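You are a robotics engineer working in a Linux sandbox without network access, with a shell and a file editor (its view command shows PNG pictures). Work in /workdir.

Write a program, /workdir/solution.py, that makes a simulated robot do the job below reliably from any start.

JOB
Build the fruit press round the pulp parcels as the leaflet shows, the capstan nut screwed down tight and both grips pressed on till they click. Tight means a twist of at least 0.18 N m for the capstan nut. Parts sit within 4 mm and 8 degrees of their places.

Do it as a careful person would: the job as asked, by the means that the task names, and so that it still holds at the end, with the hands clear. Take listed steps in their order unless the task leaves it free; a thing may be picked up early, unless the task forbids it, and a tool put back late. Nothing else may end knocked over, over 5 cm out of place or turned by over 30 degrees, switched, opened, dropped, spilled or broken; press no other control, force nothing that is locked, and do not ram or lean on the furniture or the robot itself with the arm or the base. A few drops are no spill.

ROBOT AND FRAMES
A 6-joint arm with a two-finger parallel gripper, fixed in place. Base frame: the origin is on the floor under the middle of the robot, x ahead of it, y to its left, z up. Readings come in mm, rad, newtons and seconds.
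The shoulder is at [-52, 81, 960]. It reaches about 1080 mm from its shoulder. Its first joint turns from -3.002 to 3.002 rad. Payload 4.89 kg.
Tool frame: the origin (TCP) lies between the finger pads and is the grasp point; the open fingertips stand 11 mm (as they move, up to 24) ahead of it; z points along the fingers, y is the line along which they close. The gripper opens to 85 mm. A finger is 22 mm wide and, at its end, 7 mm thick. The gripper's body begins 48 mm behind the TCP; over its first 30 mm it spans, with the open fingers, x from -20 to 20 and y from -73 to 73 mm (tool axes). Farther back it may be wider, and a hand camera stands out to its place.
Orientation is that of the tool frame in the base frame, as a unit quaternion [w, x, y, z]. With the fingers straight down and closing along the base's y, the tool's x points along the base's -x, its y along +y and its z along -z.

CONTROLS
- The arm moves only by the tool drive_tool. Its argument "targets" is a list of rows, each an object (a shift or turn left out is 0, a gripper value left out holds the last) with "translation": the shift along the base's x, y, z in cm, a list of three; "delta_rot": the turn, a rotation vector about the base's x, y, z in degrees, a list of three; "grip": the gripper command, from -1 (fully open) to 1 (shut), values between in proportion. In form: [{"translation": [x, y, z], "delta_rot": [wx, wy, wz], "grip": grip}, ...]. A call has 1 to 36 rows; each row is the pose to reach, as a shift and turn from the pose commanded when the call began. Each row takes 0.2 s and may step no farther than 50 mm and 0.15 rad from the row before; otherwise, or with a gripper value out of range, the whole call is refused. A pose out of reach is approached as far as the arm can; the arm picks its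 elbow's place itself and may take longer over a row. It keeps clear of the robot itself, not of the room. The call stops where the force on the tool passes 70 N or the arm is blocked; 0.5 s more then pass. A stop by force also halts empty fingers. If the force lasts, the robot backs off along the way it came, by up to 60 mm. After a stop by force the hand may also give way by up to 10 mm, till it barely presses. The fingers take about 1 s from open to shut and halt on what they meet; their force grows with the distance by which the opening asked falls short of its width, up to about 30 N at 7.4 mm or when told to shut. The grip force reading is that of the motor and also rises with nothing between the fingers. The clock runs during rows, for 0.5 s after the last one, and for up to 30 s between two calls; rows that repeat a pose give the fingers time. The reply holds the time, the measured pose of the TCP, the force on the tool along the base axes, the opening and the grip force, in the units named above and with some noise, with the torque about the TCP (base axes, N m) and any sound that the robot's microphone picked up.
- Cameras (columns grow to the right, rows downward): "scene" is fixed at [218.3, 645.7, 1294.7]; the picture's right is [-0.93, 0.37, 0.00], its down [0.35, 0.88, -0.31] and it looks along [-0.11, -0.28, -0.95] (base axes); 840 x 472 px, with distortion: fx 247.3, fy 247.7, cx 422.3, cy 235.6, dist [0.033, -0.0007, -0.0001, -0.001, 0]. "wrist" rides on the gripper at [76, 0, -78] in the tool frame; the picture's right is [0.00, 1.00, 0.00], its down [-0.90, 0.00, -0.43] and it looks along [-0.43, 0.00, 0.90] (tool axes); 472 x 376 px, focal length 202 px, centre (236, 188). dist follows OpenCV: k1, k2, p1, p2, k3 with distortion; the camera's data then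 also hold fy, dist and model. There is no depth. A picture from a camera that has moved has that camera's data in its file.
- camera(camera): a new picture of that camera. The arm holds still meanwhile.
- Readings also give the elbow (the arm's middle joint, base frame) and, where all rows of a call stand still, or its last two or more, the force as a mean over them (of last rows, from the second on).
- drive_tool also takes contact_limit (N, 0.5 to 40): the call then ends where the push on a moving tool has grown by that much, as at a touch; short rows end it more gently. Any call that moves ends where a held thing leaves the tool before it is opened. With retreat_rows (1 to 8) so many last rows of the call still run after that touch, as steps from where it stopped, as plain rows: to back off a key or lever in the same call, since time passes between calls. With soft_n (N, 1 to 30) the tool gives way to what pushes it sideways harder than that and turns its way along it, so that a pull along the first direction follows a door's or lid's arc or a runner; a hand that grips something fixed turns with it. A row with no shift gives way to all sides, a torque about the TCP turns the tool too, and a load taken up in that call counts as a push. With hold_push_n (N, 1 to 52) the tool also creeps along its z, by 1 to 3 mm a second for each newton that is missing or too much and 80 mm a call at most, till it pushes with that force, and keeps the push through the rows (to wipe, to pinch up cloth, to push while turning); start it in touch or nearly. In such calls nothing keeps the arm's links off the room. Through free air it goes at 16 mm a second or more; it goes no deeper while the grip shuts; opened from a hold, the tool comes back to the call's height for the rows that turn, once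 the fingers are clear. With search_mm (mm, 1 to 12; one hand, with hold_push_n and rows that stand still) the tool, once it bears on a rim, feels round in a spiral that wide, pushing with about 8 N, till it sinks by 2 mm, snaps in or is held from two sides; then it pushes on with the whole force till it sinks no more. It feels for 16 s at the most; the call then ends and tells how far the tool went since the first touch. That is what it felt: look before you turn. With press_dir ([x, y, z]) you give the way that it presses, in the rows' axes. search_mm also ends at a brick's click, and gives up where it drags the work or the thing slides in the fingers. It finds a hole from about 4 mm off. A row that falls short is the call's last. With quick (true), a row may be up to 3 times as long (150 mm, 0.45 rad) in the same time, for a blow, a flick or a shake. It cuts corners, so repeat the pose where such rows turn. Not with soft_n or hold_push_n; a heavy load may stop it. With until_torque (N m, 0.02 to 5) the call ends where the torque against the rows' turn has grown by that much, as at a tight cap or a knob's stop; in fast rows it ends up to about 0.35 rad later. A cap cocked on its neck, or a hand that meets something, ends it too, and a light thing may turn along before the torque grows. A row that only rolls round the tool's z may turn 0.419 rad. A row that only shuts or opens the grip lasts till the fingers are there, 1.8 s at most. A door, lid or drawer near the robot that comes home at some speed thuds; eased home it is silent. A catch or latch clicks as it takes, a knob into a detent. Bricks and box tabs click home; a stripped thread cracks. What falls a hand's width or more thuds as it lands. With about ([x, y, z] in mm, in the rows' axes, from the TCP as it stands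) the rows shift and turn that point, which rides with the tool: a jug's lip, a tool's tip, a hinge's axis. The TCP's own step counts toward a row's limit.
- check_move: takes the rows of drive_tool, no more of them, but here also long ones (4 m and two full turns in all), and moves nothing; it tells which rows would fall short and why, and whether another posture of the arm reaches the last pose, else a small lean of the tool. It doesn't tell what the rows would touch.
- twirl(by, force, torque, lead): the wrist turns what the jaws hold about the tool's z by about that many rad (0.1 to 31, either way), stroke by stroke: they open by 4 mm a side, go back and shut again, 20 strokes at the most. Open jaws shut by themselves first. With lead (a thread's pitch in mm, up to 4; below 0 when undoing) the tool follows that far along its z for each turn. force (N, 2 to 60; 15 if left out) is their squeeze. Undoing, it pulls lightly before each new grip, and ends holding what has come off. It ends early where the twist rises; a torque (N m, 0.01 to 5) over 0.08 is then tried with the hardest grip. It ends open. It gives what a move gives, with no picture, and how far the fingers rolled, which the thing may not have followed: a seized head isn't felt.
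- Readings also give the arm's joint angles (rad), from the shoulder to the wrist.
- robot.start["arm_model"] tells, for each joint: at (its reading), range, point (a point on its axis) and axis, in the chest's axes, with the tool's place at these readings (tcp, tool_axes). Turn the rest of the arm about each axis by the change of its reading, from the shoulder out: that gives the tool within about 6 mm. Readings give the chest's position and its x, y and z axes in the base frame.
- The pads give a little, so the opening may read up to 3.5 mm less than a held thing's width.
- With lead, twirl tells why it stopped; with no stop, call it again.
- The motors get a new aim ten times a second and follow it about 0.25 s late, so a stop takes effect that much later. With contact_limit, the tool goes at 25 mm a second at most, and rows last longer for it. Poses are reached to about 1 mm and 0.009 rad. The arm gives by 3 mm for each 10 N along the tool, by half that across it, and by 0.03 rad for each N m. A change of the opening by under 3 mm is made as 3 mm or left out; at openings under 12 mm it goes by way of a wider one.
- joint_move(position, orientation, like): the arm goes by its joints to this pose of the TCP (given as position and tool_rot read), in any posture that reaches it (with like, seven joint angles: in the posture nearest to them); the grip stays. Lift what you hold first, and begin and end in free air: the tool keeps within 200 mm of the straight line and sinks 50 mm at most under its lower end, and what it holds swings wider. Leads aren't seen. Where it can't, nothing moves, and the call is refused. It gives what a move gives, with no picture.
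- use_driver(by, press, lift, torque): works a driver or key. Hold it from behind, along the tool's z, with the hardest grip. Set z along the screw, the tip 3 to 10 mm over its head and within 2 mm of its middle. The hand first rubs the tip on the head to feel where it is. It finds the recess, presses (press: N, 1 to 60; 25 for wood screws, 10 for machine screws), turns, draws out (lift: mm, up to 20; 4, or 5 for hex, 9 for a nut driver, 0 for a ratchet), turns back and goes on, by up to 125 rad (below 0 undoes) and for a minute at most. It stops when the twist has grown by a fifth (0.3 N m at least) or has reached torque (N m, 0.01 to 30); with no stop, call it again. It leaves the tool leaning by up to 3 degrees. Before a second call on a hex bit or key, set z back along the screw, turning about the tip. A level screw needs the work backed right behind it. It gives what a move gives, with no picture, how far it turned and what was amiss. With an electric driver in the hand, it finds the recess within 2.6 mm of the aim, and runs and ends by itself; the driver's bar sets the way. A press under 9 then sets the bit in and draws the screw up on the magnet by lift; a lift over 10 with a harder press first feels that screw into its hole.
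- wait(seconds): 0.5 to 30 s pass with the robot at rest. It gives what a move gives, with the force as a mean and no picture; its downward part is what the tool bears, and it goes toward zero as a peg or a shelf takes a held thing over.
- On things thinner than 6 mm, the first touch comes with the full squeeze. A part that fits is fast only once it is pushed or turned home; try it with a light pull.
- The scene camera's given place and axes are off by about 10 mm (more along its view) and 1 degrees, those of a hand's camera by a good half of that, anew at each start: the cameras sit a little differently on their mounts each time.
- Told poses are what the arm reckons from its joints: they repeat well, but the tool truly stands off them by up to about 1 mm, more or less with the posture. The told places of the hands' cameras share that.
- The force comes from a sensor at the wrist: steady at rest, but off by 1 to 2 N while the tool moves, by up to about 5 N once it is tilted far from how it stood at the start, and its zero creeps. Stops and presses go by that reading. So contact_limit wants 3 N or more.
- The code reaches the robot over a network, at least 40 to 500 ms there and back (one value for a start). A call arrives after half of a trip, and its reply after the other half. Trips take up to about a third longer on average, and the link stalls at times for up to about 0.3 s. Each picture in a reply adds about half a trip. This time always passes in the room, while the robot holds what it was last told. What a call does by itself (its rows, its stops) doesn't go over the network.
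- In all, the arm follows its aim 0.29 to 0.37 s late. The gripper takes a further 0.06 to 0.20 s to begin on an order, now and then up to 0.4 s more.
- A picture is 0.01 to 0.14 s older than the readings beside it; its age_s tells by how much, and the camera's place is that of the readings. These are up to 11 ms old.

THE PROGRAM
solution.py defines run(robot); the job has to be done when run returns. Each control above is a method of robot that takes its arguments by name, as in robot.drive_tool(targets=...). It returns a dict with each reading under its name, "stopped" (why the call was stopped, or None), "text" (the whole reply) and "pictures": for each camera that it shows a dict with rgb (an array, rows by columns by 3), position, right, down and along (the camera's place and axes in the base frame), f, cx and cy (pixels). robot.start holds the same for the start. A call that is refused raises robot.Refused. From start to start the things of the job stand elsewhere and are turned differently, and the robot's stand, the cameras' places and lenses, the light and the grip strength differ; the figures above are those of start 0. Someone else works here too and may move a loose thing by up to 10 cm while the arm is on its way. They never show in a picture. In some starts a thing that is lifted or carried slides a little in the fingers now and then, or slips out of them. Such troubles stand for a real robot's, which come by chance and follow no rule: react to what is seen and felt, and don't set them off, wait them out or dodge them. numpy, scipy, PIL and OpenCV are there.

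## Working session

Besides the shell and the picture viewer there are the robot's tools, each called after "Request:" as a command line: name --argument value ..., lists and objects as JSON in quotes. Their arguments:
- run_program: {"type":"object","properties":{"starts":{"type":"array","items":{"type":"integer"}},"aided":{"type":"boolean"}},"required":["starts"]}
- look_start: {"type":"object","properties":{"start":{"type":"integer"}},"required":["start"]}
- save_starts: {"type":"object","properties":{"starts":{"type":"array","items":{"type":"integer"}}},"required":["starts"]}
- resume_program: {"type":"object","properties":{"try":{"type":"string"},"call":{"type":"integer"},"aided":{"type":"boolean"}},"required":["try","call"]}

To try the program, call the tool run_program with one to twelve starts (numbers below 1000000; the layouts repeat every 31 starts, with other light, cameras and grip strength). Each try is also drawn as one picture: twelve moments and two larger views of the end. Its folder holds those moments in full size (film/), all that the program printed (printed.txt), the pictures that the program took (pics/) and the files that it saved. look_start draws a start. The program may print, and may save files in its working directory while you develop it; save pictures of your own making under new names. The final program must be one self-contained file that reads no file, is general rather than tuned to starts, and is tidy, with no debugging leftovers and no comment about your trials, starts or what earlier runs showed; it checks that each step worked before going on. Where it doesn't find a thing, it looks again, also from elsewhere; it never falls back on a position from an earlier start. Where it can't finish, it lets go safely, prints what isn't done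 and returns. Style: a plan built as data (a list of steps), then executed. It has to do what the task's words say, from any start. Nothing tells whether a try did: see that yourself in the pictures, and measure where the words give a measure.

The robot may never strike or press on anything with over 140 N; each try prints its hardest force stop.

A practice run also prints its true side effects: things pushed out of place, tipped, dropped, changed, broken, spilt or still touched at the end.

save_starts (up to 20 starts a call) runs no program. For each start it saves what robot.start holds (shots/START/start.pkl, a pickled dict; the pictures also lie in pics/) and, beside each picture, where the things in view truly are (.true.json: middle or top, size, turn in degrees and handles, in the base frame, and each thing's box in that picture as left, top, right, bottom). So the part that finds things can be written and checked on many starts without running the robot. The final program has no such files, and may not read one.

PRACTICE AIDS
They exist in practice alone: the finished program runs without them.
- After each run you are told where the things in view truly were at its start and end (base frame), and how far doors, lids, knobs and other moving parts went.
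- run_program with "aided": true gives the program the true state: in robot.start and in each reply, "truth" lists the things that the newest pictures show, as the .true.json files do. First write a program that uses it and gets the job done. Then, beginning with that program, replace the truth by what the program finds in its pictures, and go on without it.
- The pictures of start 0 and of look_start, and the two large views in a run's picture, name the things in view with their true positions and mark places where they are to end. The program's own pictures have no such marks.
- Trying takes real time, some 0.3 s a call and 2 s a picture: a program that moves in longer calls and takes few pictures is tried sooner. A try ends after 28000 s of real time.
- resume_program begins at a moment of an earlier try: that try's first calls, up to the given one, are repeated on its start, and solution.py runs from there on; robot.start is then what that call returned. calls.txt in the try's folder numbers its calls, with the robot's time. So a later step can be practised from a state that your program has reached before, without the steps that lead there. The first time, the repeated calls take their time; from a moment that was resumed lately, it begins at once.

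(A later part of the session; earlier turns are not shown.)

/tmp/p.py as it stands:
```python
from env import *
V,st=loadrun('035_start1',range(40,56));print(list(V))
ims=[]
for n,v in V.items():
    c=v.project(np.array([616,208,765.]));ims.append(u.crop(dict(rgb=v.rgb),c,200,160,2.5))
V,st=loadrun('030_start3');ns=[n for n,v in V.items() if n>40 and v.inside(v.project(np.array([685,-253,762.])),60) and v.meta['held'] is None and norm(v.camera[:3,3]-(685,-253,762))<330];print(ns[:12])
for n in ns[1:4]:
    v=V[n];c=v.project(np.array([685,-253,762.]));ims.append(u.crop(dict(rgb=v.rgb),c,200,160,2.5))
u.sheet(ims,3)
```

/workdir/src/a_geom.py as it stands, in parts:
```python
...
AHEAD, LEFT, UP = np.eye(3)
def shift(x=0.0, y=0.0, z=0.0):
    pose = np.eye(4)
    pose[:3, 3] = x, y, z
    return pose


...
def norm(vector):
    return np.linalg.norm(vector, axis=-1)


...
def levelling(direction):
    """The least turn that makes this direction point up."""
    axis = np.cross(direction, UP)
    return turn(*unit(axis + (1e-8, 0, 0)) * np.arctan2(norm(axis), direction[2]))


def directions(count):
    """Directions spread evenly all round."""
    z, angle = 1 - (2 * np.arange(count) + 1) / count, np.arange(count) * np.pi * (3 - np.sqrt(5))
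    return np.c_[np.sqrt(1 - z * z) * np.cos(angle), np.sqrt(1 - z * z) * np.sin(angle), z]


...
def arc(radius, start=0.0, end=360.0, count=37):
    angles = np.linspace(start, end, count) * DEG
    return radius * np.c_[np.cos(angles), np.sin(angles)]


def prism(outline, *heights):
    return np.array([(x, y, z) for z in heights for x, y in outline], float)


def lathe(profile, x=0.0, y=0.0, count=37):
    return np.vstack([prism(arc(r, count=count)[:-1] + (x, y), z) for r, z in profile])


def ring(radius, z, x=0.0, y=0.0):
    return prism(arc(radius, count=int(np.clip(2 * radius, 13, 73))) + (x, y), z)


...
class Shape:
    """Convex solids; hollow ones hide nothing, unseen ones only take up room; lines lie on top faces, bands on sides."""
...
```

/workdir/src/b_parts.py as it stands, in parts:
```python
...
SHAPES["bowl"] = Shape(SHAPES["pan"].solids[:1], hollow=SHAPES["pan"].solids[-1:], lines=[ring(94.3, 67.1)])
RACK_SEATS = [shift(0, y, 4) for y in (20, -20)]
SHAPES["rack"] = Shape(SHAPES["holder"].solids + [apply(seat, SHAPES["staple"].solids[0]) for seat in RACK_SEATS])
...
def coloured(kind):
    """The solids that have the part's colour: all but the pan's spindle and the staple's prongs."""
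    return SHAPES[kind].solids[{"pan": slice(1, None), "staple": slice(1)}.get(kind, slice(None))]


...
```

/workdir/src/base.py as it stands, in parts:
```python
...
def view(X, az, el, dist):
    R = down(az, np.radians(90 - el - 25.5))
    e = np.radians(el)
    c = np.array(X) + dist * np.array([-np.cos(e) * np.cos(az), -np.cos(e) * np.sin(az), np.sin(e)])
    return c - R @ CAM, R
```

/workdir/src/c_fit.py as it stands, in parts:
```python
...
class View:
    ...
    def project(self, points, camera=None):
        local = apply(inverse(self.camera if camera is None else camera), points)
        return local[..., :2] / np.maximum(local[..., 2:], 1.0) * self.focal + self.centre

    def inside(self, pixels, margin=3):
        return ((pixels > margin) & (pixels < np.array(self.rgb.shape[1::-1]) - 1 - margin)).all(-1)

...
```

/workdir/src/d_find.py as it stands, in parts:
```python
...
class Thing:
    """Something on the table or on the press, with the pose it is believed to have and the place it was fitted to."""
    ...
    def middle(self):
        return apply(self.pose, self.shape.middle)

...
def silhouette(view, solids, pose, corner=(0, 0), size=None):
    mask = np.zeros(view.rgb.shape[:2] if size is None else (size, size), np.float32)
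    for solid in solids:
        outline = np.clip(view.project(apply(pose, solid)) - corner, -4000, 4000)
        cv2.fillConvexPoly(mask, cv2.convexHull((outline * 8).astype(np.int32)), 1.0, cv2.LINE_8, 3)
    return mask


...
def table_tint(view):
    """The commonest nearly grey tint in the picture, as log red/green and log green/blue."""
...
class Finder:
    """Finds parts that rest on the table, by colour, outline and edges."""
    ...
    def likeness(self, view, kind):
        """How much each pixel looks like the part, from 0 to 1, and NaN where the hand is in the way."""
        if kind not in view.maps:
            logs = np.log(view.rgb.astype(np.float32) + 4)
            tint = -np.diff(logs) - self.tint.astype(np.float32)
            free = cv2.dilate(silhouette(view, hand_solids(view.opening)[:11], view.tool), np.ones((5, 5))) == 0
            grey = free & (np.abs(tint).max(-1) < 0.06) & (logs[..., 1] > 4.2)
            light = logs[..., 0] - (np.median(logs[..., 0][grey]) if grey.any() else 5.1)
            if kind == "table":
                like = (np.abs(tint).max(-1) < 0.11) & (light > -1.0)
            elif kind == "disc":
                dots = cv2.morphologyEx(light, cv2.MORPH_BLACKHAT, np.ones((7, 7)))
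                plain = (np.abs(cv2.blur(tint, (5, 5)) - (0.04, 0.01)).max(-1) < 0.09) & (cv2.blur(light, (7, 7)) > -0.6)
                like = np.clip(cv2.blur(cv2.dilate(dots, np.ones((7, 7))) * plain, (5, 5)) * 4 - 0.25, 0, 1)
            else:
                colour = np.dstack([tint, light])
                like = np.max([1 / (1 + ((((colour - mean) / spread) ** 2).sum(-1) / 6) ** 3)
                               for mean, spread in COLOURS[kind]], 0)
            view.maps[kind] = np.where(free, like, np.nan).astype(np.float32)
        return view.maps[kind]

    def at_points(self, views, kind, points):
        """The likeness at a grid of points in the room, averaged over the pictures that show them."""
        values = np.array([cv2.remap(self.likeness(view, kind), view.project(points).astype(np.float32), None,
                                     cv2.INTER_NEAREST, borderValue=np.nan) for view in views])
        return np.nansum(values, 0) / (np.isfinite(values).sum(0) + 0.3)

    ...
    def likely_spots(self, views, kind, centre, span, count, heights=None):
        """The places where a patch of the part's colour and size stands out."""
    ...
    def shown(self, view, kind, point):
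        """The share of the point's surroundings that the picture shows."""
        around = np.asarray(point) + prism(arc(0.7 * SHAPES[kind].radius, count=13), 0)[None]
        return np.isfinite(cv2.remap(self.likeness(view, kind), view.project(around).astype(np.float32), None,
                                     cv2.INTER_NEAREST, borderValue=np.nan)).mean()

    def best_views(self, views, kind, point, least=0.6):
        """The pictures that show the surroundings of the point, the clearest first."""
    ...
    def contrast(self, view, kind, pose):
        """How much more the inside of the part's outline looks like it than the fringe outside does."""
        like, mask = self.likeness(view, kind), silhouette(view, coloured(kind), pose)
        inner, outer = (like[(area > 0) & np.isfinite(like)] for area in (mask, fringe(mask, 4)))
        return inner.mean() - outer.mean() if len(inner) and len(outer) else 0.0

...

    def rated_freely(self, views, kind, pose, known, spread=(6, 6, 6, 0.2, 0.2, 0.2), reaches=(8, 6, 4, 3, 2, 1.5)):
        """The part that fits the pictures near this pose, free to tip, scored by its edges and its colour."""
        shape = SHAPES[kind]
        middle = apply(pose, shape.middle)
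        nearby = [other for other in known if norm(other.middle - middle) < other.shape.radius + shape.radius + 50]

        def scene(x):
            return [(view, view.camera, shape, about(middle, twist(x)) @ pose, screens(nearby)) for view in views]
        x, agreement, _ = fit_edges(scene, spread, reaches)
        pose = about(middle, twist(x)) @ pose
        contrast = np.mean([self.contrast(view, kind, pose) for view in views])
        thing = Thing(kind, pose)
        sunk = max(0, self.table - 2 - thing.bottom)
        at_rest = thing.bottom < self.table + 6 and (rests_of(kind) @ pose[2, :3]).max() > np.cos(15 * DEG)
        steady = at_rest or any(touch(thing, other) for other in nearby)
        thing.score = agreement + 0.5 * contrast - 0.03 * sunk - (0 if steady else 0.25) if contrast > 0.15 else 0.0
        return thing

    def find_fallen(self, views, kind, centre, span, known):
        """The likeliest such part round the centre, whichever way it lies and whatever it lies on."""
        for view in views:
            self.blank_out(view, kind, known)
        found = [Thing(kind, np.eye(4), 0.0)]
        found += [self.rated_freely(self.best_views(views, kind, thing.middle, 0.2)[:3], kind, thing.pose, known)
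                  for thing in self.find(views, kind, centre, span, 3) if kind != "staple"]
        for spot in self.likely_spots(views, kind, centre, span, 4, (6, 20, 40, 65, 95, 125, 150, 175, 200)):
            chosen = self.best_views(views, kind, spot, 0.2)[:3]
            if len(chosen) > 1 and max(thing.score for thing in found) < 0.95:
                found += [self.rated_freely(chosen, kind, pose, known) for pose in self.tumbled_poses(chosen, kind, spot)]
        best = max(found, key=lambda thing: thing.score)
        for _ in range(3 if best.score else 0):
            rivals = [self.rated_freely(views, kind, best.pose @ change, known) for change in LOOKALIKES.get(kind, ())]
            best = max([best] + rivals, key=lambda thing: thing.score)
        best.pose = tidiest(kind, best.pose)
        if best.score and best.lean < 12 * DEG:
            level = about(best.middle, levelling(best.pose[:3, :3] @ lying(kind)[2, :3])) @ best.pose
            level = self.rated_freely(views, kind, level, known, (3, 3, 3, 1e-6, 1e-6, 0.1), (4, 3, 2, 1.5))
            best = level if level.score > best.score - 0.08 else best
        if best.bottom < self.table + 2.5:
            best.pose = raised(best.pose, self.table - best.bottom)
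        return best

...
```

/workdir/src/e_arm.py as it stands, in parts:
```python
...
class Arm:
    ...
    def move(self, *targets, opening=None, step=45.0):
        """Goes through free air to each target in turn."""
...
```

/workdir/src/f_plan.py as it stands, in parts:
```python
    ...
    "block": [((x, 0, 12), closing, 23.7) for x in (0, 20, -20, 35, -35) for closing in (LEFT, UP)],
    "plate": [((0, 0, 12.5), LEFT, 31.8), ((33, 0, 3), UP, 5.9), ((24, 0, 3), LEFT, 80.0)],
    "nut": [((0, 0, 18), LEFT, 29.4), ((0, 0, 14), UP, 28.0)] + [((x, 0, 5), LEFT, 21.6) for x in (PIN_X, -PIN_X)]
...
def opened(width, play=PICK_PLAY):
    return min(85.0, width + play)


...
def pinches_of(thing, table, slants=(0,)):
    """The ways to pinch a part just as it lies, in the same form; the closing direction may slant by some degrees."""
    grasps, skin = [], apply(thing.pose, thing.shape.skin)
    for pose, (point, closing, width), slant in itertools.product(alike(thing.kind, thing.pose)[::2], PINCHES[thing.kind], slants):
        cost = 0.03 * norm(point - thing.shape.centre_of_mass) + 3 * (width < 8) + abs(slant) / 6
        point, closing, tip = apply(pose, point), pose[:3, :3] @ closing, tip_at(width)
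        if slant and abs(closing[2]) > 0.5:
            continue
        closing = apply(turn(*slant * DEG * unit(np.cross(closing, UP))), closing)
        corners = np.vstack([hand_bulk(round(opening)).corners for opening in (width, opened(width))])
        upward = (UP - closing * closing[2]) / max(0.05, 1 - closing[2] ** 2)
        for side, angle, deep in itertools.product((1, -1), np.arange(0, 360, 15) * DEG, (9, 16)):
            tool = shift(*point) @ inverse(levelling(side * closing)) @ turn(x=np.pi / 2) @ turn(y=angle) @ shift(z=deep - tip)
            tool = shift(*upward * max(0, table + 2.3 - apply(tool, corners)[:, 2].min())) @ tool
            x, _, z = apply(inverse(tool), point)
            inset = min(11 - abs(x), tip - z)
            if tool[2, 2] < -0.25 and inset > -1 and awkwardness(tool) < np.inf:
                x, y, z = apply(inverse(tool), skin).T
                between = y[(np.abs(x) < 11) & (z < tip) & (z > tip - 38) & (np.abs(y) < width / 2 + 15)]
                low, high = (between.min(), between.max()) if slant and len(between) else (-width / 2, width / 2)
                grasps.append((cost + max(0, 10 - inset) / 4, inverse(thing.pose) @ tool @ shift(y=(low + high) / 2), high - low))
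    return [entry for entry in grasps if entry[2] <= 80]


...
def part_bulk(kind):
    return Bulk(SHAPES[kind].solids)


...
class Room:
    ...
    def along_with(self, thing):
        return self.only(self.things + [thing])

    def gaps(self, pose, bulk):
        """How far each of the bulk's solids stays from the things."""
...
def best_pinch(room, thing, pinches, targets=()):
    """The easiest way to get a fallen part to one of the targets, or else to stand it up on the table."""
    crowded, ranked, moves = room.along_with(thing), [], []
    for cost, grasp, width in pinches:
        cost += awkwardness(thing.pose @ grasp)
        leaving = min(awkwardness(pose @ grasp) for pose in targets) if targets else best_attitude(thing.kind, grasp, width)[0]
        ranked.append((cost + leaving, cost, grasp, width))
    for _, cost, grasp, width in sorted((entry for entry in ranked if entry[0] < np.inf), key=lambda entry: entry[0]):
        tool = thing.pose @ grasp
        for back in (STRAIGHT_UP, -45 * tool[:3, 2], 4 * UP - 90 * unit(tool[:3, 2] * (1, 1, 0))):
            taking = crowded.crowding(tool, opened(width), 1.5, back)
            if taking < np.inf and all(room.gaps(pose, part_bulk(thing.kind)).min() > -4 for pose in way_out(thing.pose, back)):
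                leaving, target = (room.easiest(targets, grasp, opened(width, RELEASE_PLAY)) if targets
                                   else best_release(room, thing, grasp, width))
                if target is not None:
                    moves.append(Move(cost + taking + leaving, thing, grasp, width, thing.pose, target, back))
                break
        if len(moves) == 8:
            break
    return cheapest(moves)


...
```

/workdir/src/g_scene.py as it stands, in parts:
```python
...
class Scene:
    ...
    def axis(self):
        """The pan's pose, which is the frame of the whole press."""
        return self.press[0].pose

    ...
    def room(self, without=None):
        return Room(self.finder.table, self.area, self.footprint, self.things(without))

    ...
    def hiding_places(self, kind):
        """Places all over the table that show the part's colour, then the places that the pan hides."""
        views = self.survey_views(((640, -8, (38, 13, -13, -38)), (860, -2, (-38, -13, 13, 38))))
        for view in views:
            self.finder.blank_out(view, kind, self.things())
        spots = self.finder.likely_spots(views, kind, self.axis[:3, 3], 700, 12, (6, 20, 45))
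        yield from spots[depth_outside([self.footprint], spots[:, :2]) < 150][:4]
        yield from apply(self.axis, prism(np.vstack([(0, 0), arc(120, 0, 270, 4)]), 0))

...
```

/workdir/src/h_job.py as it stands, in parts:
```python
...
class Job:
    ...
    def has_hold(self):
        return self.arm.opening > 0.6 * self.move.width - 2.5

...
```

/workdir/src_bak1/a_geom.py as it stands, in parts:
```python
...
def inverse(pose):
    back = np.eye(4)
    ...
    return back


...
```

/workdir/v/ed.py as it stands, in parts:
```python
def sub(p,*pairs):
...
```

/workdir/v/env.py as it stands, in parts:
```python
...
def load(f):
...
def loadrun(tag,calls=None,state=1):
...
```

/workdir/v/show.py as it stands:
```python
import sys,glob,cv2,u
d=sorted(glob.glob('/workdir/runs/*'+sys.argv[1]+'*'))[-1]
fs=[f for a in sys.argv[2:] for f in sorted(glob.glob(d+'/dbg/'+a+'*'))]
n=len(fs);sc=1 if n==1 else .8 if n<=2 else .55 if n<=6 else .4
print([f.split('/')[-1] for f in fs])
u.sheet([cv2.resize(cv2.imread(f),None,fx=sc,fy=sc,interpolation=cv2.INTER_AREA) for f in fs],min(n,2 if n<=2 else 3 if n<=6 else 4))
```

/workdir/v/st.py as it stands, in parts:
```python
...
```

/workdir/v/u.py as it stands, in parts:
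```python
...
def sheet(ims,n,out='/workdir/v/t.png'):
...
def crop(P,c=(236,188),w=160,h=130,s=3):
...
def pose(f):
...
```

View /workdir/v/t.png

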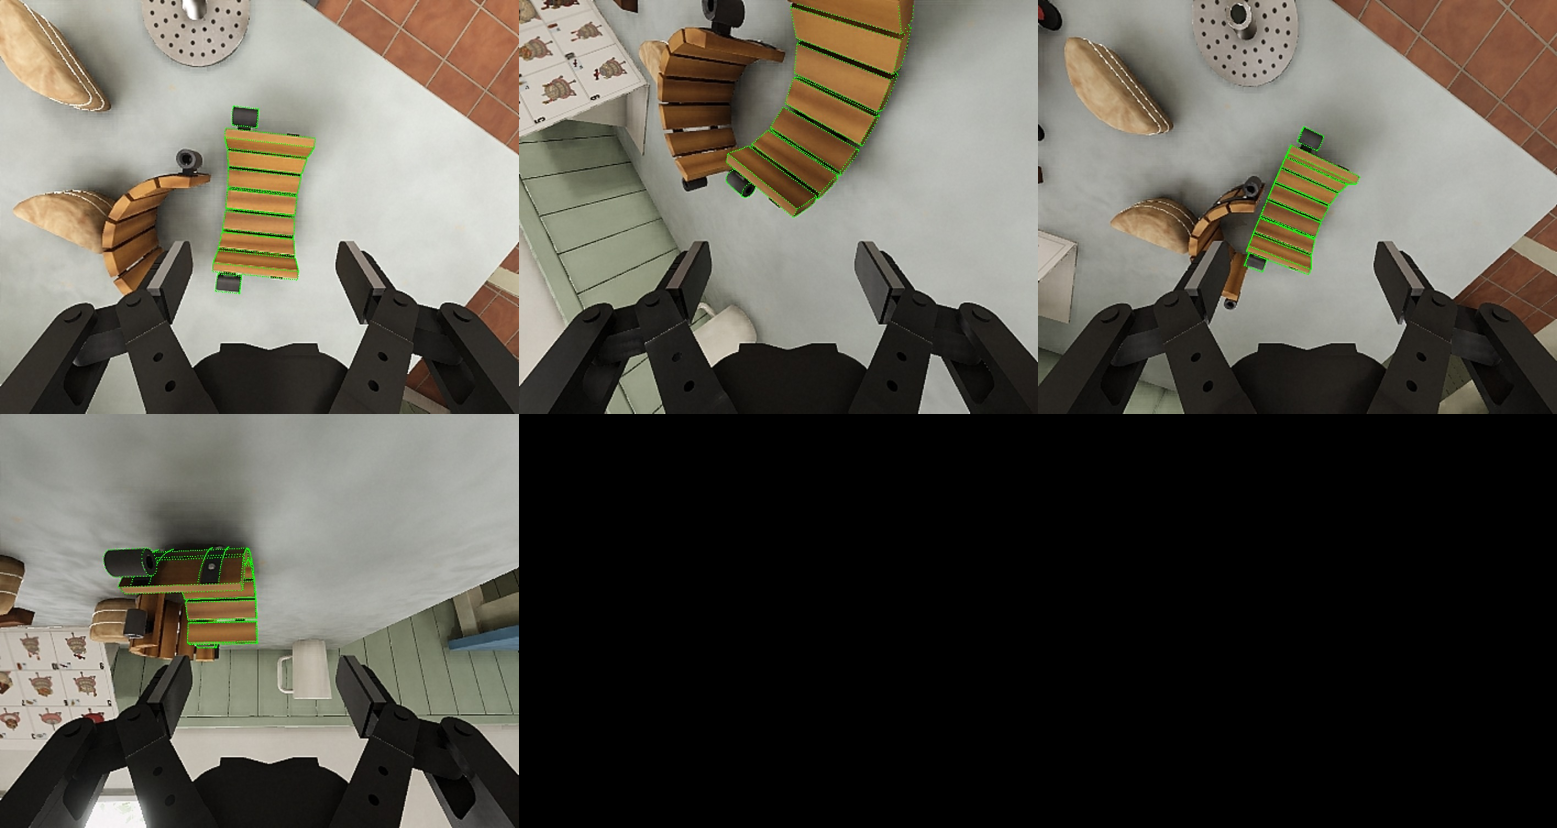

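```bash
cd /workdir/v; cp /tmp/p.py p.py; python3 p.py
```

```text
[40, 45, 51, 53, 55]
[47, 59, 63, 81, 83, 85, 113, 129, 133, 141]
```

View /workdir/v/t.png

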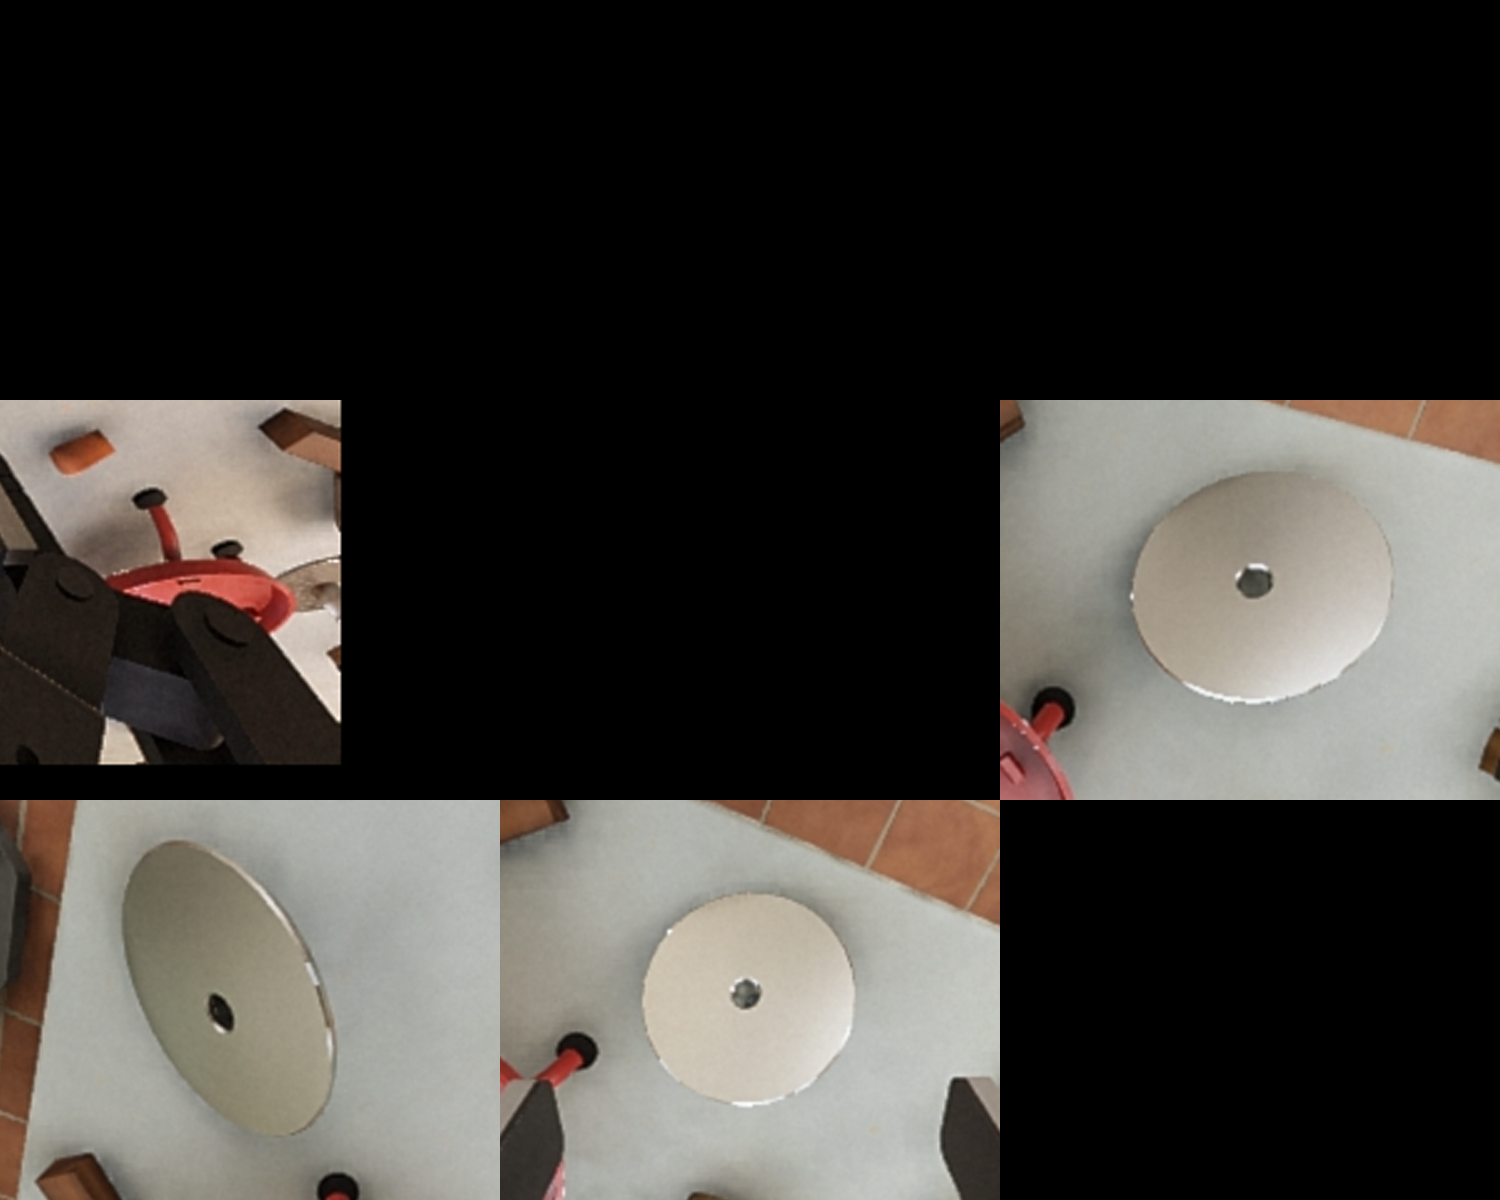

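```bash
cd /workdir/v; cat > p.py <<'E'
from env import *
ims=[]
for tag,pt in (('035_start1',(616,208,774.)),('030_start3',(685,-253,775.))):
    V,st=loadrun(tag);pt=np.array(pt);F=Finder(740,st['tint'] if st else np.median([table_tint(v) for v in list(V.values())[:8]],0));print(tag,F.tint)
    k=0
    for n,v in V.items():
        if n>50 and v.inside(v.project(pt),40) and norm(v.camera[:3,3]-pt)<450 and F.shown(v,'table',pt)>.8:
            logs=np.log(v.rgb.astype('f4')+4);t=-np.diff(logs)-F.tint
            def at(P): q=v.project(P).round().astype(int);q=q[v.inside(q)];return np.c_[t[q[:,1],q[:,0]],logs[q[:,1],q[:,0],0]]
            a=at(pt+np.vstack([prism(arc(r),0) for r in (20,27,34)]));b=at(pt+prism(arc(85),-34))
            if k<12:print(n,'in',np.median(a,0).round(2),a.std(0).round(2),'out',np.median(b,0).round(2));k+=1
            if tag[2]=='5' and len(ims)<4: ims.append(u.crop(dict(rgb=v.rgb),v.project(pt),160,130,2))
u.sheet(ims,4)
E
python3 p.py
```

```text
035_start1 [0.065 0.06 ]
030_start3 [-0.005  0.035]Traceback (most recent call last):
  File "/workdir/v/p.py", line 7, in <module>
    if n>50 and v.inside(v.project(pt),40) and norm(v.camera[:3,3]-pt)<450 and F.shown(v,'table',pt)>.8:
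                                                                               ~~~~~~~^^^^^^^^^^^^^^
  File "/workdir/src/d_find.py", line 128, in shown
    around = np.asarray(point) + prism(arc(0.7 * SHAPES[kind].radius, count=13), 0)[None]
                                                 ~~~~~~^^^^^^
KeyError: 'table'
```

View /workdir/v/t.png

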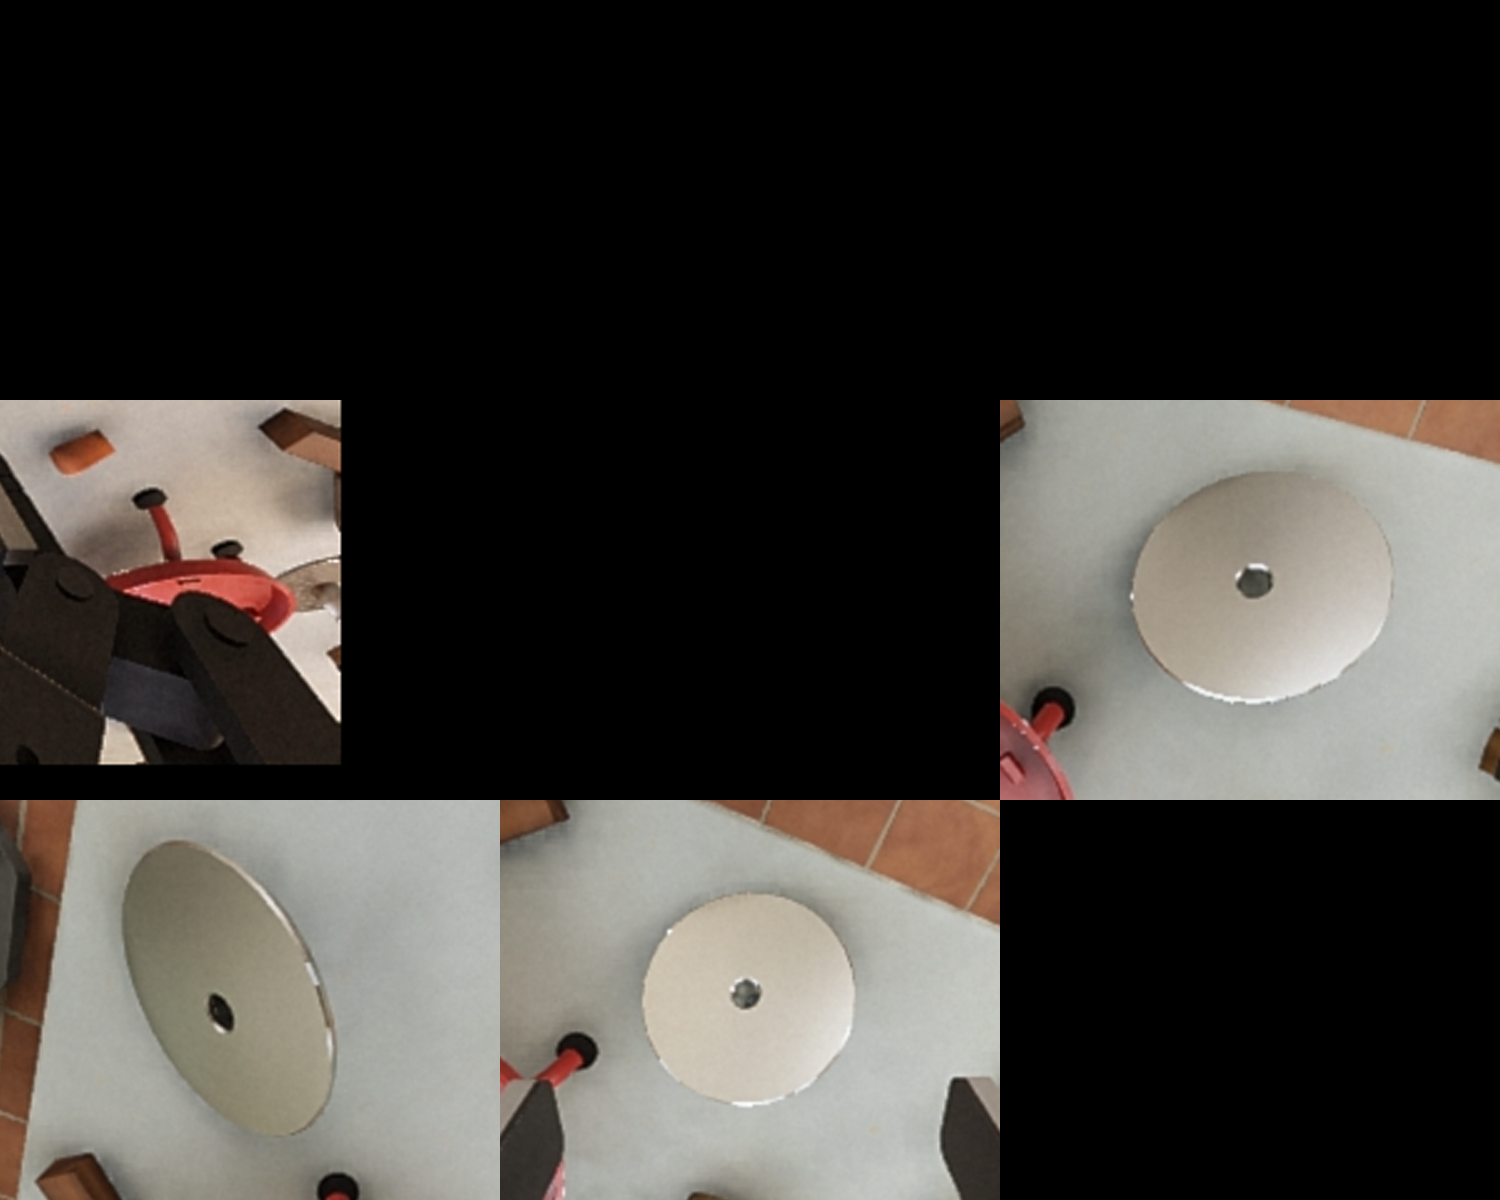

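```bash
cd /workdir/v; ls ../runs/035_start1/pics/*wrist.json | wc -l; python3 -c "
import pickle;M=pickle.load(open('../runs/035_start1/views.pkl','rb'));print(len(M),list(M)[:30])"; ls ../runs/035_start1/pics | head -50 | tr '\n' ' '; sed -i "s/F.shown(v,'table'/F.shown(v,'disc'/" p.py; python3 p.py
```

```text
121
120 [2, 4, 6, 8, 10, 12, 14, 16, 18, 20, 22, 24, 26, 28, 30, 32, 34, 36, 39, 44, 50, 52, 54, 56, 58, 60, 62, 64, 66, 68]
000_scene.json 000_scene.png 000_wrist.json 000_wrist.png 002_wrist.json 002_wrist.png 004_wrist.json 004_wrist.png 007_wrist.json 007_wrist.png 009_wrist.json 009_wrist.png 012_wrist.json 012_wrist.png 015_wrist.json 015_wrist.png 017_wrist.json 017_wrist.png 020_wrist.json 020_wrist.png 023_wrist.json 023_wrist.png 025_wrist.json 025_wrist.png 028_wrist.json 028_wrist.png 030_wrist.json 030_wrist.png 033_wrist.json 033_wrist.png 035_wrist.json 035_wrist.png 038_wrist.json 038_wrist.png 040_wrist.json 040_wrist.png 043_wrist.json 043_wrist.png 045_wrist.json 045_wrist.png 049_wrist.json 049_wrist.png 056_wrist.json 056_wrist.png 064_wrist.json 064_wrist.png 066_wrist.json 066_wrist.png 069_wrist.json 069_wrist.png 035_start1 [0.065 0.06 ]
030_start3 [-0.005  0.035]
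52 in [ 0.   -0.01  5.26] [0.1  0.14 0.33] out [0.03 0.02 4.99]
59 in [0.05 0.04 5.19] [0.01 0.02 0.09] out [-0.    0.    5.18]
61 in [0.05 0.05 5.31] [0.01 0.02 0.05] out [0.04 0.03 5.34]
63 in [0.04 0.13 4.96] [0.01 0.02 0.09] out [-0.01  0.01  5.18]
65 in [0.06 0.07 5.28] [0.01 0.01 0.02] out [-0.01  0.    5.25]
67 in [0.05 0.05 5.31] [0.01 0.02 0.04] out [-0.01  0.    5.22]
81 in [0.04 0.04 5.34] [0.01 0.01 0.02] out [-0.01  0.    5.22]
83 in [0.03 0.01 5.45] [0.02 0.03 0.09] out [0.   0.   5.33]
85 in [0.06 0.08 5.2 ] [0.01 0.01 0.05] out [-0.01 -0.    5.2 ]
105 in [0.04 0.03 5.23] [0.01 0.01 0.07] out [-0.    0.    5.23]
113 in [0.01 0.04 4.96] [0.02 0.04 0.33] out [-0.01  0.01  5.13]
129 in [0.07 0.08 4.96] [0.01 0.02 0.09] out [-0.01  0.    5.12]Traceback (most recent call last):
  File "/workdir/v/p.py", line 13, in <module>
    u.sheet(ims,4)
    ~~~~~~~^^^^^^^
  File "/workdir/v/u.py", line 18, in sheet
    cv2.imwrite(out,np.vstack([np.hstack(ims[j:j+n]) for j in range(0,len(ims),n)]))
                    ~~~~~~~~~^^^^^^^^^^^^^^^^^^^^^^^^^^^^^^^^^^^^^^^^^^^^^^^^^^^^^^
    return _nx.concatenate(arrs, 0, dtype=dtype, casting=casting)
           ~~~~~~~~~~~~~~~^^^^^^^^^^^^^^^^^^^^^^^^^^^^^^^^^^^^^^^
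ValueError: need at least one array to concatenate
```

```bash
cd /workdir/v; sed -i "s|^def rundir(tag): .*|def rundir(tag): return (glob.glob('/workdir/runs/'+tag) or sorted(glob.glob('/workdir/runs/*'+tag+'*')))[-1]|" env.py; sed -i "s|^d=sorted(glob.glob.*|d=(glob.glob('/workdir/runs/'+sys.argv[1]) or sorted(glob.glob('/workdir/runs/*'+sys.argv[1]+'*')))[-1]|" show.py; python3 p.py | head -14
```

```text
035_start1 [0.035 0.085]
52 in [0.07 0.03 5.08] [0.01 0.01 0.06] out [0.02 0.03 4.96]
54 in [0.05 0.01 5.09] [0.03 0.05 0.1 ] out [0.01 0.02 4.97]
56 in [0.08 0.06 5.19] [0.01 0.01 0.02] out [0.02 0.03 5.01]
60 in [ 0.   -0.03  5.45] [0.02 0.03 0.09] out [0.02 0.01 5.02]
62 in [ 0.01 -0.04  5.29] [0.02 0.03 0.1 ] out [0.01 0.01 5.09]
64 in [0.08 0.04 4.89] [0.01 0.01 0.03] out [0.02 0.02 4.94]
66 in [0.06 0.02 5.12] [0.01 0.01 0.03] out [0.02 0.02 5.04]
78 in [-0.03 -0.08  5.4 ] [0.01 0.01 0.06] out [0.01 0.01 4.99]
80 in [0.07 0.04 5.09] [0.01 0.01 0.04] out [0.04 0.04 5.04]
82 in [-0.   -0.06  5.29] [0.03 0.03 0.12] out [0.01 0.01 5.  ]
96 in [-0.03 -0.08  5.46] [0.01 0.01 0.05] out [0.   0.   5.02]
102 in [0.07 0.03 5.02] [0.01 0.01 0.02] out [0.02 0.02 4.9 ]
030_start3 [-0.005  0.035]
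```

```bash
cd /workdir/v; cat > e.py <<'E'
from ed import *
sub('b_parts.py',('''RACK_SEATS = [''','''SHAPES["bore"] = Shape([lathe([(7.8, 0), (7.8, 0.5)])])
RACK_SEATS = ['''))
sub('d_find.py',('''            elif kind == "disc":
                dots''','''            elif kind == "edge":
                slope = norm(cv2.morphologyEx(cv2.GaussianBlur(view.tones, None, 0.8), cv2.MORPH_GRADIENT, np.ones((3, 3))))
                like = cv2.GaussianBlur(cv2.dilate(np.clip(slope / 10 - 0.5, 0, 1), np.ones((3, 3))), None, 1.5)
            elif kind == "bore":
                dark = cv2.morphologyEx(light, cv2.MORPH_BLACKHAT, np.ones((21, 21)))
                plain = (np.abs(tint).max(-1) < 0.2) & (light > -0.55) & (dark < 0.15)
                like = np.clip(4 * dark - 0.6, 0, 1) * (cv2.blur(plain.astype(np.float32), (31, 31)) > 0.6)
            elif kind == "disc":
                dots'''),
('''        like, mask = self.likeness(view, kind), silhouette(view, coloured(kind), pose)
''','''        if kind == "disc" and (view.camera - pose)[:3, 3] @ pose[:3, 2] < 0:
            kind = "bore"
        like, mask = self.likeness(view, kind), silhouette(view, coloured(kind), pose)
'''),
('''    def rated_freely(self''','''    def upturned_discs(self, views, centre, span):
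        """Poses of the disc, its plain side up, that put its bore on a dark spot and its rim on edges; the best first."""
        attitudes = np.array([inverse(levelling(axis)) for axis in directions(700) if axis[2] < -0.2])
        ranked = []
        for spot in self.likely_spots(views, "bore", centre, span, 25, range(28, 110, 8)):
            rims = spot + ring(58.5, 0) @ attitudes[:, :3, :3].transpose(0, 2, 1)
            scores = self.at_points(self.best_views(views, "bore", spot, 0.5)[:3] or views, "edge", rims).mean(1)
            ranked.append((scores.max(), shift(*spot) @ attitudes[scores.argmax()]))
        return [pose for score, pose in sorted(ranked, key=lambda entry: -entry[0])[:4] if score > 0.4]

    def rated_freely(self'''),
('''        for spot in self.likely_spots(views, kind, centre, span, 4, (6,''','''        if kind == "disc":
            found += [self.rated_freely(views, kind, pose, known) for pose in self.upturned_discs(views, centre, span)]
        for spot in self.likely_spots(views, kind, centre, span, 4, (6,'''))
sub('g_scene.py',('''        spots = self.finder.likely_spots(views, kind, self.axis[:3, 3], 700, 12, (6, 20, 45))
''','''        if kind == "disc":
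            yield from (pose[:3, 3] for pose in self.finder.upturned_discs(views, self.axis[:3, 3], 700)[:2])
        spots = self.finder.likely_spots(views, kind, self.axis[:3, 3], 700, 12, (6, 20, 45))
'''))
sub('f_plan.py',('((24, 0, 3), LEFT, 80.0)','((0, 0, 3), LEFT, 84.0)'),
('if entry[2] <= 80]','if entry[2] <= 84]'),
('if slant and abs(closing[2]) > 0.5:','if slant and abs(closing[2]) > 0.5 and width > 6:'),
('''    crowded, ranked, moves = room.along_with(thing), [], []
''','''    crowded, bulk, ranked, moves = room.along_with(thing), part_bulk(thing.kind), [], []
    jammed = min(-4, room.gaps(thing.pose, bulk).min() - 2)
'''),
('''opened(width), 1.5, back)
            if taking < np.inf and all(room.gaps(pose, part_bulk(thing.kind)).min() > -4 for''','''opened(width), min(1.5, 84 - width), back)
            if taking < np.inf and all(room.gaps(pose, bulk).min() > jammed for'''))
sub('h_job.py',('0.6 * self.move.width - 2.5','0.6 * self.move.width - 4'))
E
python3 e.py; cat > t26.py <<'E'
from st import *
ims=[]
for tag,sets,pt in (('035_start1',[(50,52,54),(56,58,60),(144,146,148),(150,152,154),(108,110,112),range(62,77)],(616,208,774.)),('030_start3',[(57,59,61),(59,61,63),(63,65,67),(81,83,85),(129,131,133)],(685,-253,775.))):
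    V,st=loadrun(tag);F=Finder(740,st['tint']);F.top=st['top'];pt=np.array(pt)
    for ns in sets:
        vs=[V[n] for n in ns if n in V];m=vs[0].meta['things'];known=[Thing(*t) for k in m for t in m[k]];t0=time.time()
        if len(vs)>3: print('survey',[p[:3,3].round() for p in F.upturned_discs(vs,known[0].pose[:3,3],700)],time.time()-t0);continue
        print([p[:3,3].round() for p in F.upturned_discs(vs,pt+(40,30,0),240)],'%.1fs'%(time.time()-t0))
        t=F.find_fallen(vs,'disc',pt+(40,30,0),240,known);print(tag,ns,'%.2f'%t.score,t.middle.round(),t.pose[:3,2].round(2),'bottom %.1f'%t.bottom,'%.0fs'%(time.time()-t0))
E
OMP_NUM_THREADS=1 python3 t26.py
```

```text
[array([617., 208., 776.]), array([893., 331., 840.]), array([872., 337., 848.]), array([689.,  -2., 808.])] 0.2s
035_start1 (50, 52, 54) 1.22 [617. 208. 758.] [-0.   -0.01 -1.  ] bottom 740.0 1s
[array([617., 208., 776.]), array([575., 388., 784.]), array([788., 346., 848.]), array([785., 373., 832.])] 0.2s
035_start1 (56, 58, 60) 1.17 [615. 208. 758.] [ 0.02  0.   -1.  ] bottom 740.0 1s
[array([617., 208., 776.]), array([893., 331., 840.]), array([872., 337., 848.]), array([689.,  -2., 808.])] 0.2s
035_start1 (144, 146, 148) 1.26 [617. 208. 758.] [-0.01 -0.   -1.  ] bottom 740.0 1s
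[array([647., 247., 776.]), array([638., 256., 768.]), array([665., 226., 800.]), array([686., 202., 832.])] 0.2s
035_start1 (150, 152, 154) 0.58 [495. 394. 768.] [-0.18 -0.01  0.98] bottom 740.0 5s
[array([617., 208., 776.]), array([554., 184., 768.]), array([620., 145., 768.]), array([893., 325., 768.])] 0.2s
035_start1 (108, 110, 112) 1.24 [615. 209. 758.] [ 0.01 -0.   -1.  ] bottom 740.0 1s
survey [array([615., 208., 776.]), array([975., 217., 792.]), array([1125.,  427.,  832.]), array([1107.,  418.,  848.])] 1.104508876800537
[array([ 674., -250.,  776.]), array([ 719., -343.,  848.]), array([ 773., -316.,  848.]), array([ 782., -304.,  840.])] 0.2s
030_start3 (57, 59, 61) 1.09 [ 685. -251.  762.] [ 0.58 -0.06 -0.81] bottom 740.0 1s
[array([ 674., -250.,  776.]), array([ 866., -217.,  784.]), array([ 875., -214.,  776.]), array([ 836., -202.,  768.])] 0.1s
030_start3 (59, 61, 63) 1.07 [ 685. -252.  763.] [ 0.59 -0.06 -0.81] bottom 740.0 1s
[array([ 674., -253.,  776.]), array([ 962., -103.,  792.]), array([ 950., -100.,  800.]), array([ 659., -334.,  832.])] 0.2s
030_start3 (63, 65, 67) 1.12 [ 685. -253.  763.] [ 0.59 -0.06 -0.8 ] bottom 740.0 1s
[array([ 674., -253.,  776.]), array([ 944., -115.,  848.]), array([962., -97., 840.]), array([ 920., -124.,  784.])] 0.2s
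030_start3 (81, 83, 85) 1.03 [ 685. -253.  763.] [ 0.59 -0.06 -0.81] bottom 740.0 1s
[array([ 674., -253.,  776.]), array([ 791., -442.,  768.]), array([ 812., -319.,  840.]), array([ 836., -199.,  768.])] 0.2s
030_start3 (129, 131, 133) 1.03 [ 685. -253.  763.] [ 0.59 -0.07 -0.81] bottom 740.0 1s
```

```bash
cd /workdir/v; (OMP_NUM_THREADS=1 timeout 550 python3 t21.py 0 16 disc > /tmp/a.txt 2>&1 &) ; OMP_NUM_THREADS=1 timeout 550 python3 t21.py 0 16 plate | grep -v "up \[-\?0\.\? *-\?0\.\? *1\.\].*: in" | cut -c1-150; sleep 20; grep -v "up \[ *-\?0\.\? *-\?0\.\? *1\.\].*: in" /tmp/a.txt | cut -c1-150
```

```text
ok   plate seed 0 L26 up [ 0. -0. -1.] r194 R859:  w84 c32>0|in c0 8s
ok   plate seed 1 L14 up [ 0. -0. -1.] r126 R781:  w84 c30>0|in c0 3s
ok   plate seed 3 L25 up [ 0. -0. -1.] r456 R883:  w84 c33>0|in c0 7s
ok   plate seed 4 L22 up [ 0. -0. -1.] r271 R982:  w84 c33>0|in c0 4s
ok   plate seed 5 L20 up [ 0. -0. -1.] r215 R892:  w84 c33>0|in c0 6s
ok   plate seed 6 L13 up [ 0. -0. -1.] r371 R931:  w84 c33>0|in c0 6s
ok   plate seed 7 L29 up [ 0. -0. -1.] r120 R705:  w84 c32>0|in c0 19s
ok   plate seed 8 L22 up [ 0. -0. -1.] r240 R712:  w84 c31>0|in c0 2s
ok   plate seed 9 L13 up [ 0. -0.  1.] r272 R655: in c0 0s
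ok   plate seed 11 L4 up [ 0. -0. -1.] r225 R885:  w84 c32>0|in c0 6s
ok   plate seed 13 L27 up [ 0. -0. -1.] r195 R541:  w84 c30>0|in c0 2s
ok   plate seed 14 L4 up [ 0. -0. -1.] r263 R709:  w84 c35>0|in c0 10s
ok   plate seed 15 L28 up [ 0. -0. -1.] r247 R971:  w84 c33>0|in c0 4s
ok   disc seed 0 L26 up [ 0.4  0.4 -0.8] r160 R696:  w4 c16>0|in c4 4s
ok   disc seed 5 L20 up [ 0.4 -0.4 -0.8] r215 R559:  w4 c17>0|in c4 4s
ok   disc seed 6 L13 up [-0.  -0.6 -0.8] r371 R262:  w4 c18>0|in c4 2s
ok   disc seed 7 L29 up [ 0.1  0.6 -0.8] r237 R621:  w4 c21>0|in c4 4s
ok   disc seed 11 L4 up [-0.  -0.6 -0.8] r225 R439:  w4 c18>0|in c4 3s
ok   disc seed 13 L27 up [-0.6 -0.1 -0.8] r195 R929:  w4 c18>0|in c4 2s
ok   disc seed 14 L4 up [ 0.6  0.1 -0.8] r146 R573:  w4 c19>0|in c4 10s
ok   disc seed 15 L28 up [-0.6 -0.1 -0.8] r247 R559:  w4 c18>0|in c4 4s
```

```bash
cd /workdir/v; cat t22.py; (OMP_NUM_THREADS=1 timeout 570 python3 t21.py 0 12 board > /tmp/a.txt 2>&1 &) ; OMP_NUM_THREADS=1 timeout 560 python3 t21.py 0 12 staple half | cut -c1-150; cat /tmp/a.txt | cut -c1-150
```

```text
from t21 import *
def plot(j,t,tools=(),S=.9,size=420):
    im=np.full((size,size,3),255,'u1');c=(t.middle[:2]+j.scene.axis[:2,3])/2
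    px=lambda p:np.c_[size/2-(p[:,1]-c[1])*S,size/2-(p[:,0]-c[0])*S].astype(int)
    for o in j.scene.things():
        for q,z in zip(px(apply(o.pose,o.shape.skin)),apply(o.pose,o.shape.skin)[:,2]):
            cv2.circle(im,tuple(q),0,(0,0,255) if o is t else (0,140,0) if z<790 else (170,170,170),-1)
    for T,op in tools:
        for s in hand_solids(op): cv2.polylines(im,[cv2.convexHull(px(apply(T,s)).astype('i4'))],True,(255,0,0))
    return im
if __name__=='__main__':
    u.sheet([plot(*setup(int(a.split(':')[1]),a.split(':')[0])[1:]) for a in sys.argv[1:]],3)
ok   staple seed 0 L26 up [ 0. -1.  0.] r130 R636: in c14 0s
ok   half seed 0 L26 up [-0.1 -1.   0. ] r194 R614:  w10 c15>0|in c4 3s
ok   staple seed 1 L14 up [0. 1. 0.] r126 R797: push c41| w35 c35>90|in c10 24s
ok   half seed 1 L14 up [-0. -0.  1.] r232 R906: in c4 0s
ok   staple seed 2 L25 up [0. 1. 0.] r135 R700: push c37| w35 c29>90|in c10 20s
ok   half seed 2 L25 up [-0.1 -1.   0. ] r216 R576:  w10 c16>0|in c3 3s
ok   staple seed 3 L25 up [ 0. -1.  0.] r136 R660: in c11 0s
ok   half seed 3 L25 up [ 0. -0. -1.] r188 R652:  w10 c28>90| w10 c14>0|in c4 4s
ok   staple seed 4 L22 up [0. 1. 0.] r273 R672:  w35 c26>90|in c10 0s
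ok   half seed 4 L22 up [ 0.  1. -0.] r273 R845:  w14 c22>0|in c3 9s
ok   staple seed 5 L20 up [ 0. -1.  0.] r117 R660:  w35 c31>90|in c10 1s
ok   half seed 5 L20 up [-0.1 -1.   0. ] r176 R825:  w10 c14>0|in c3 3s
ok   staple seed 6 L13 up [ 0. -1.  0.] r371 R868: in c11 0s
ok   half seed 6 L13 up [-0.1 -1.   0. ] r371 R488:  w10 c15>0|in c4 2s
FAIL staple seed 7 L29 up [ 0. -1.  0.] r120 R656: push c42|push c42|push c42|push c48|push c49|push c51|push c49|NOWAY 253s
ok   half seed 7 L29 up [-0.1 -1.   0. ] r199 R780:  w10 c16>0|in c4 2s
ok   staple seed 8 L22 up [ 0. -1.  0.] r240 R544: in c9 0s
ok   half seed 8 L22 up [0. 0. 1.] r240 R888: in c3 0s
ok   staple seed 9 L13 up [0. 1. 0.] r140 R659: push c41| w35 c29>90|in c10 19s
ok   half seed 9 L13 up [-0.  0.  1.] r272 R741: in c4 0s
ok   staple seed 10 L24 up [ 0. -1.  0.] r176 R705:  w35 c26>90|in c11 1s
ok   half seed 10 L24 up [ 0. -0.  1.] r176 R943: in c3 0s
ok   staple seed 11 L4 up [0. 1. 0.] r148 R611: in c12 0s
ok   half seed 11 L4 up [ 0. -0.  1.] r225 R467: in c5 0s
ok   board seed 0 L26 up [-0.  0.  1.] r160 R648: in c8 1s
FAIL board seed 1 L14 up [ 0.   0.8 -0.6] r139 R882: push c45|NOWAY 59s
ok   board seed 2 L25 up [ 0.   0.8 -0.6] r135 R661: push c27| w12 c15>0|in c9 21s
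FAIL board seed 3 L25 up [ 0.   0.8 -0.6] r114 R682: push c48|push c50|push c48|push c50|push c48|push c50|push c48|push c50| 158s
ok   board seed 4 L22 up [ 0.   0.8 -0.6] r273 R630:  w12 c15>0|in c10 1s
```

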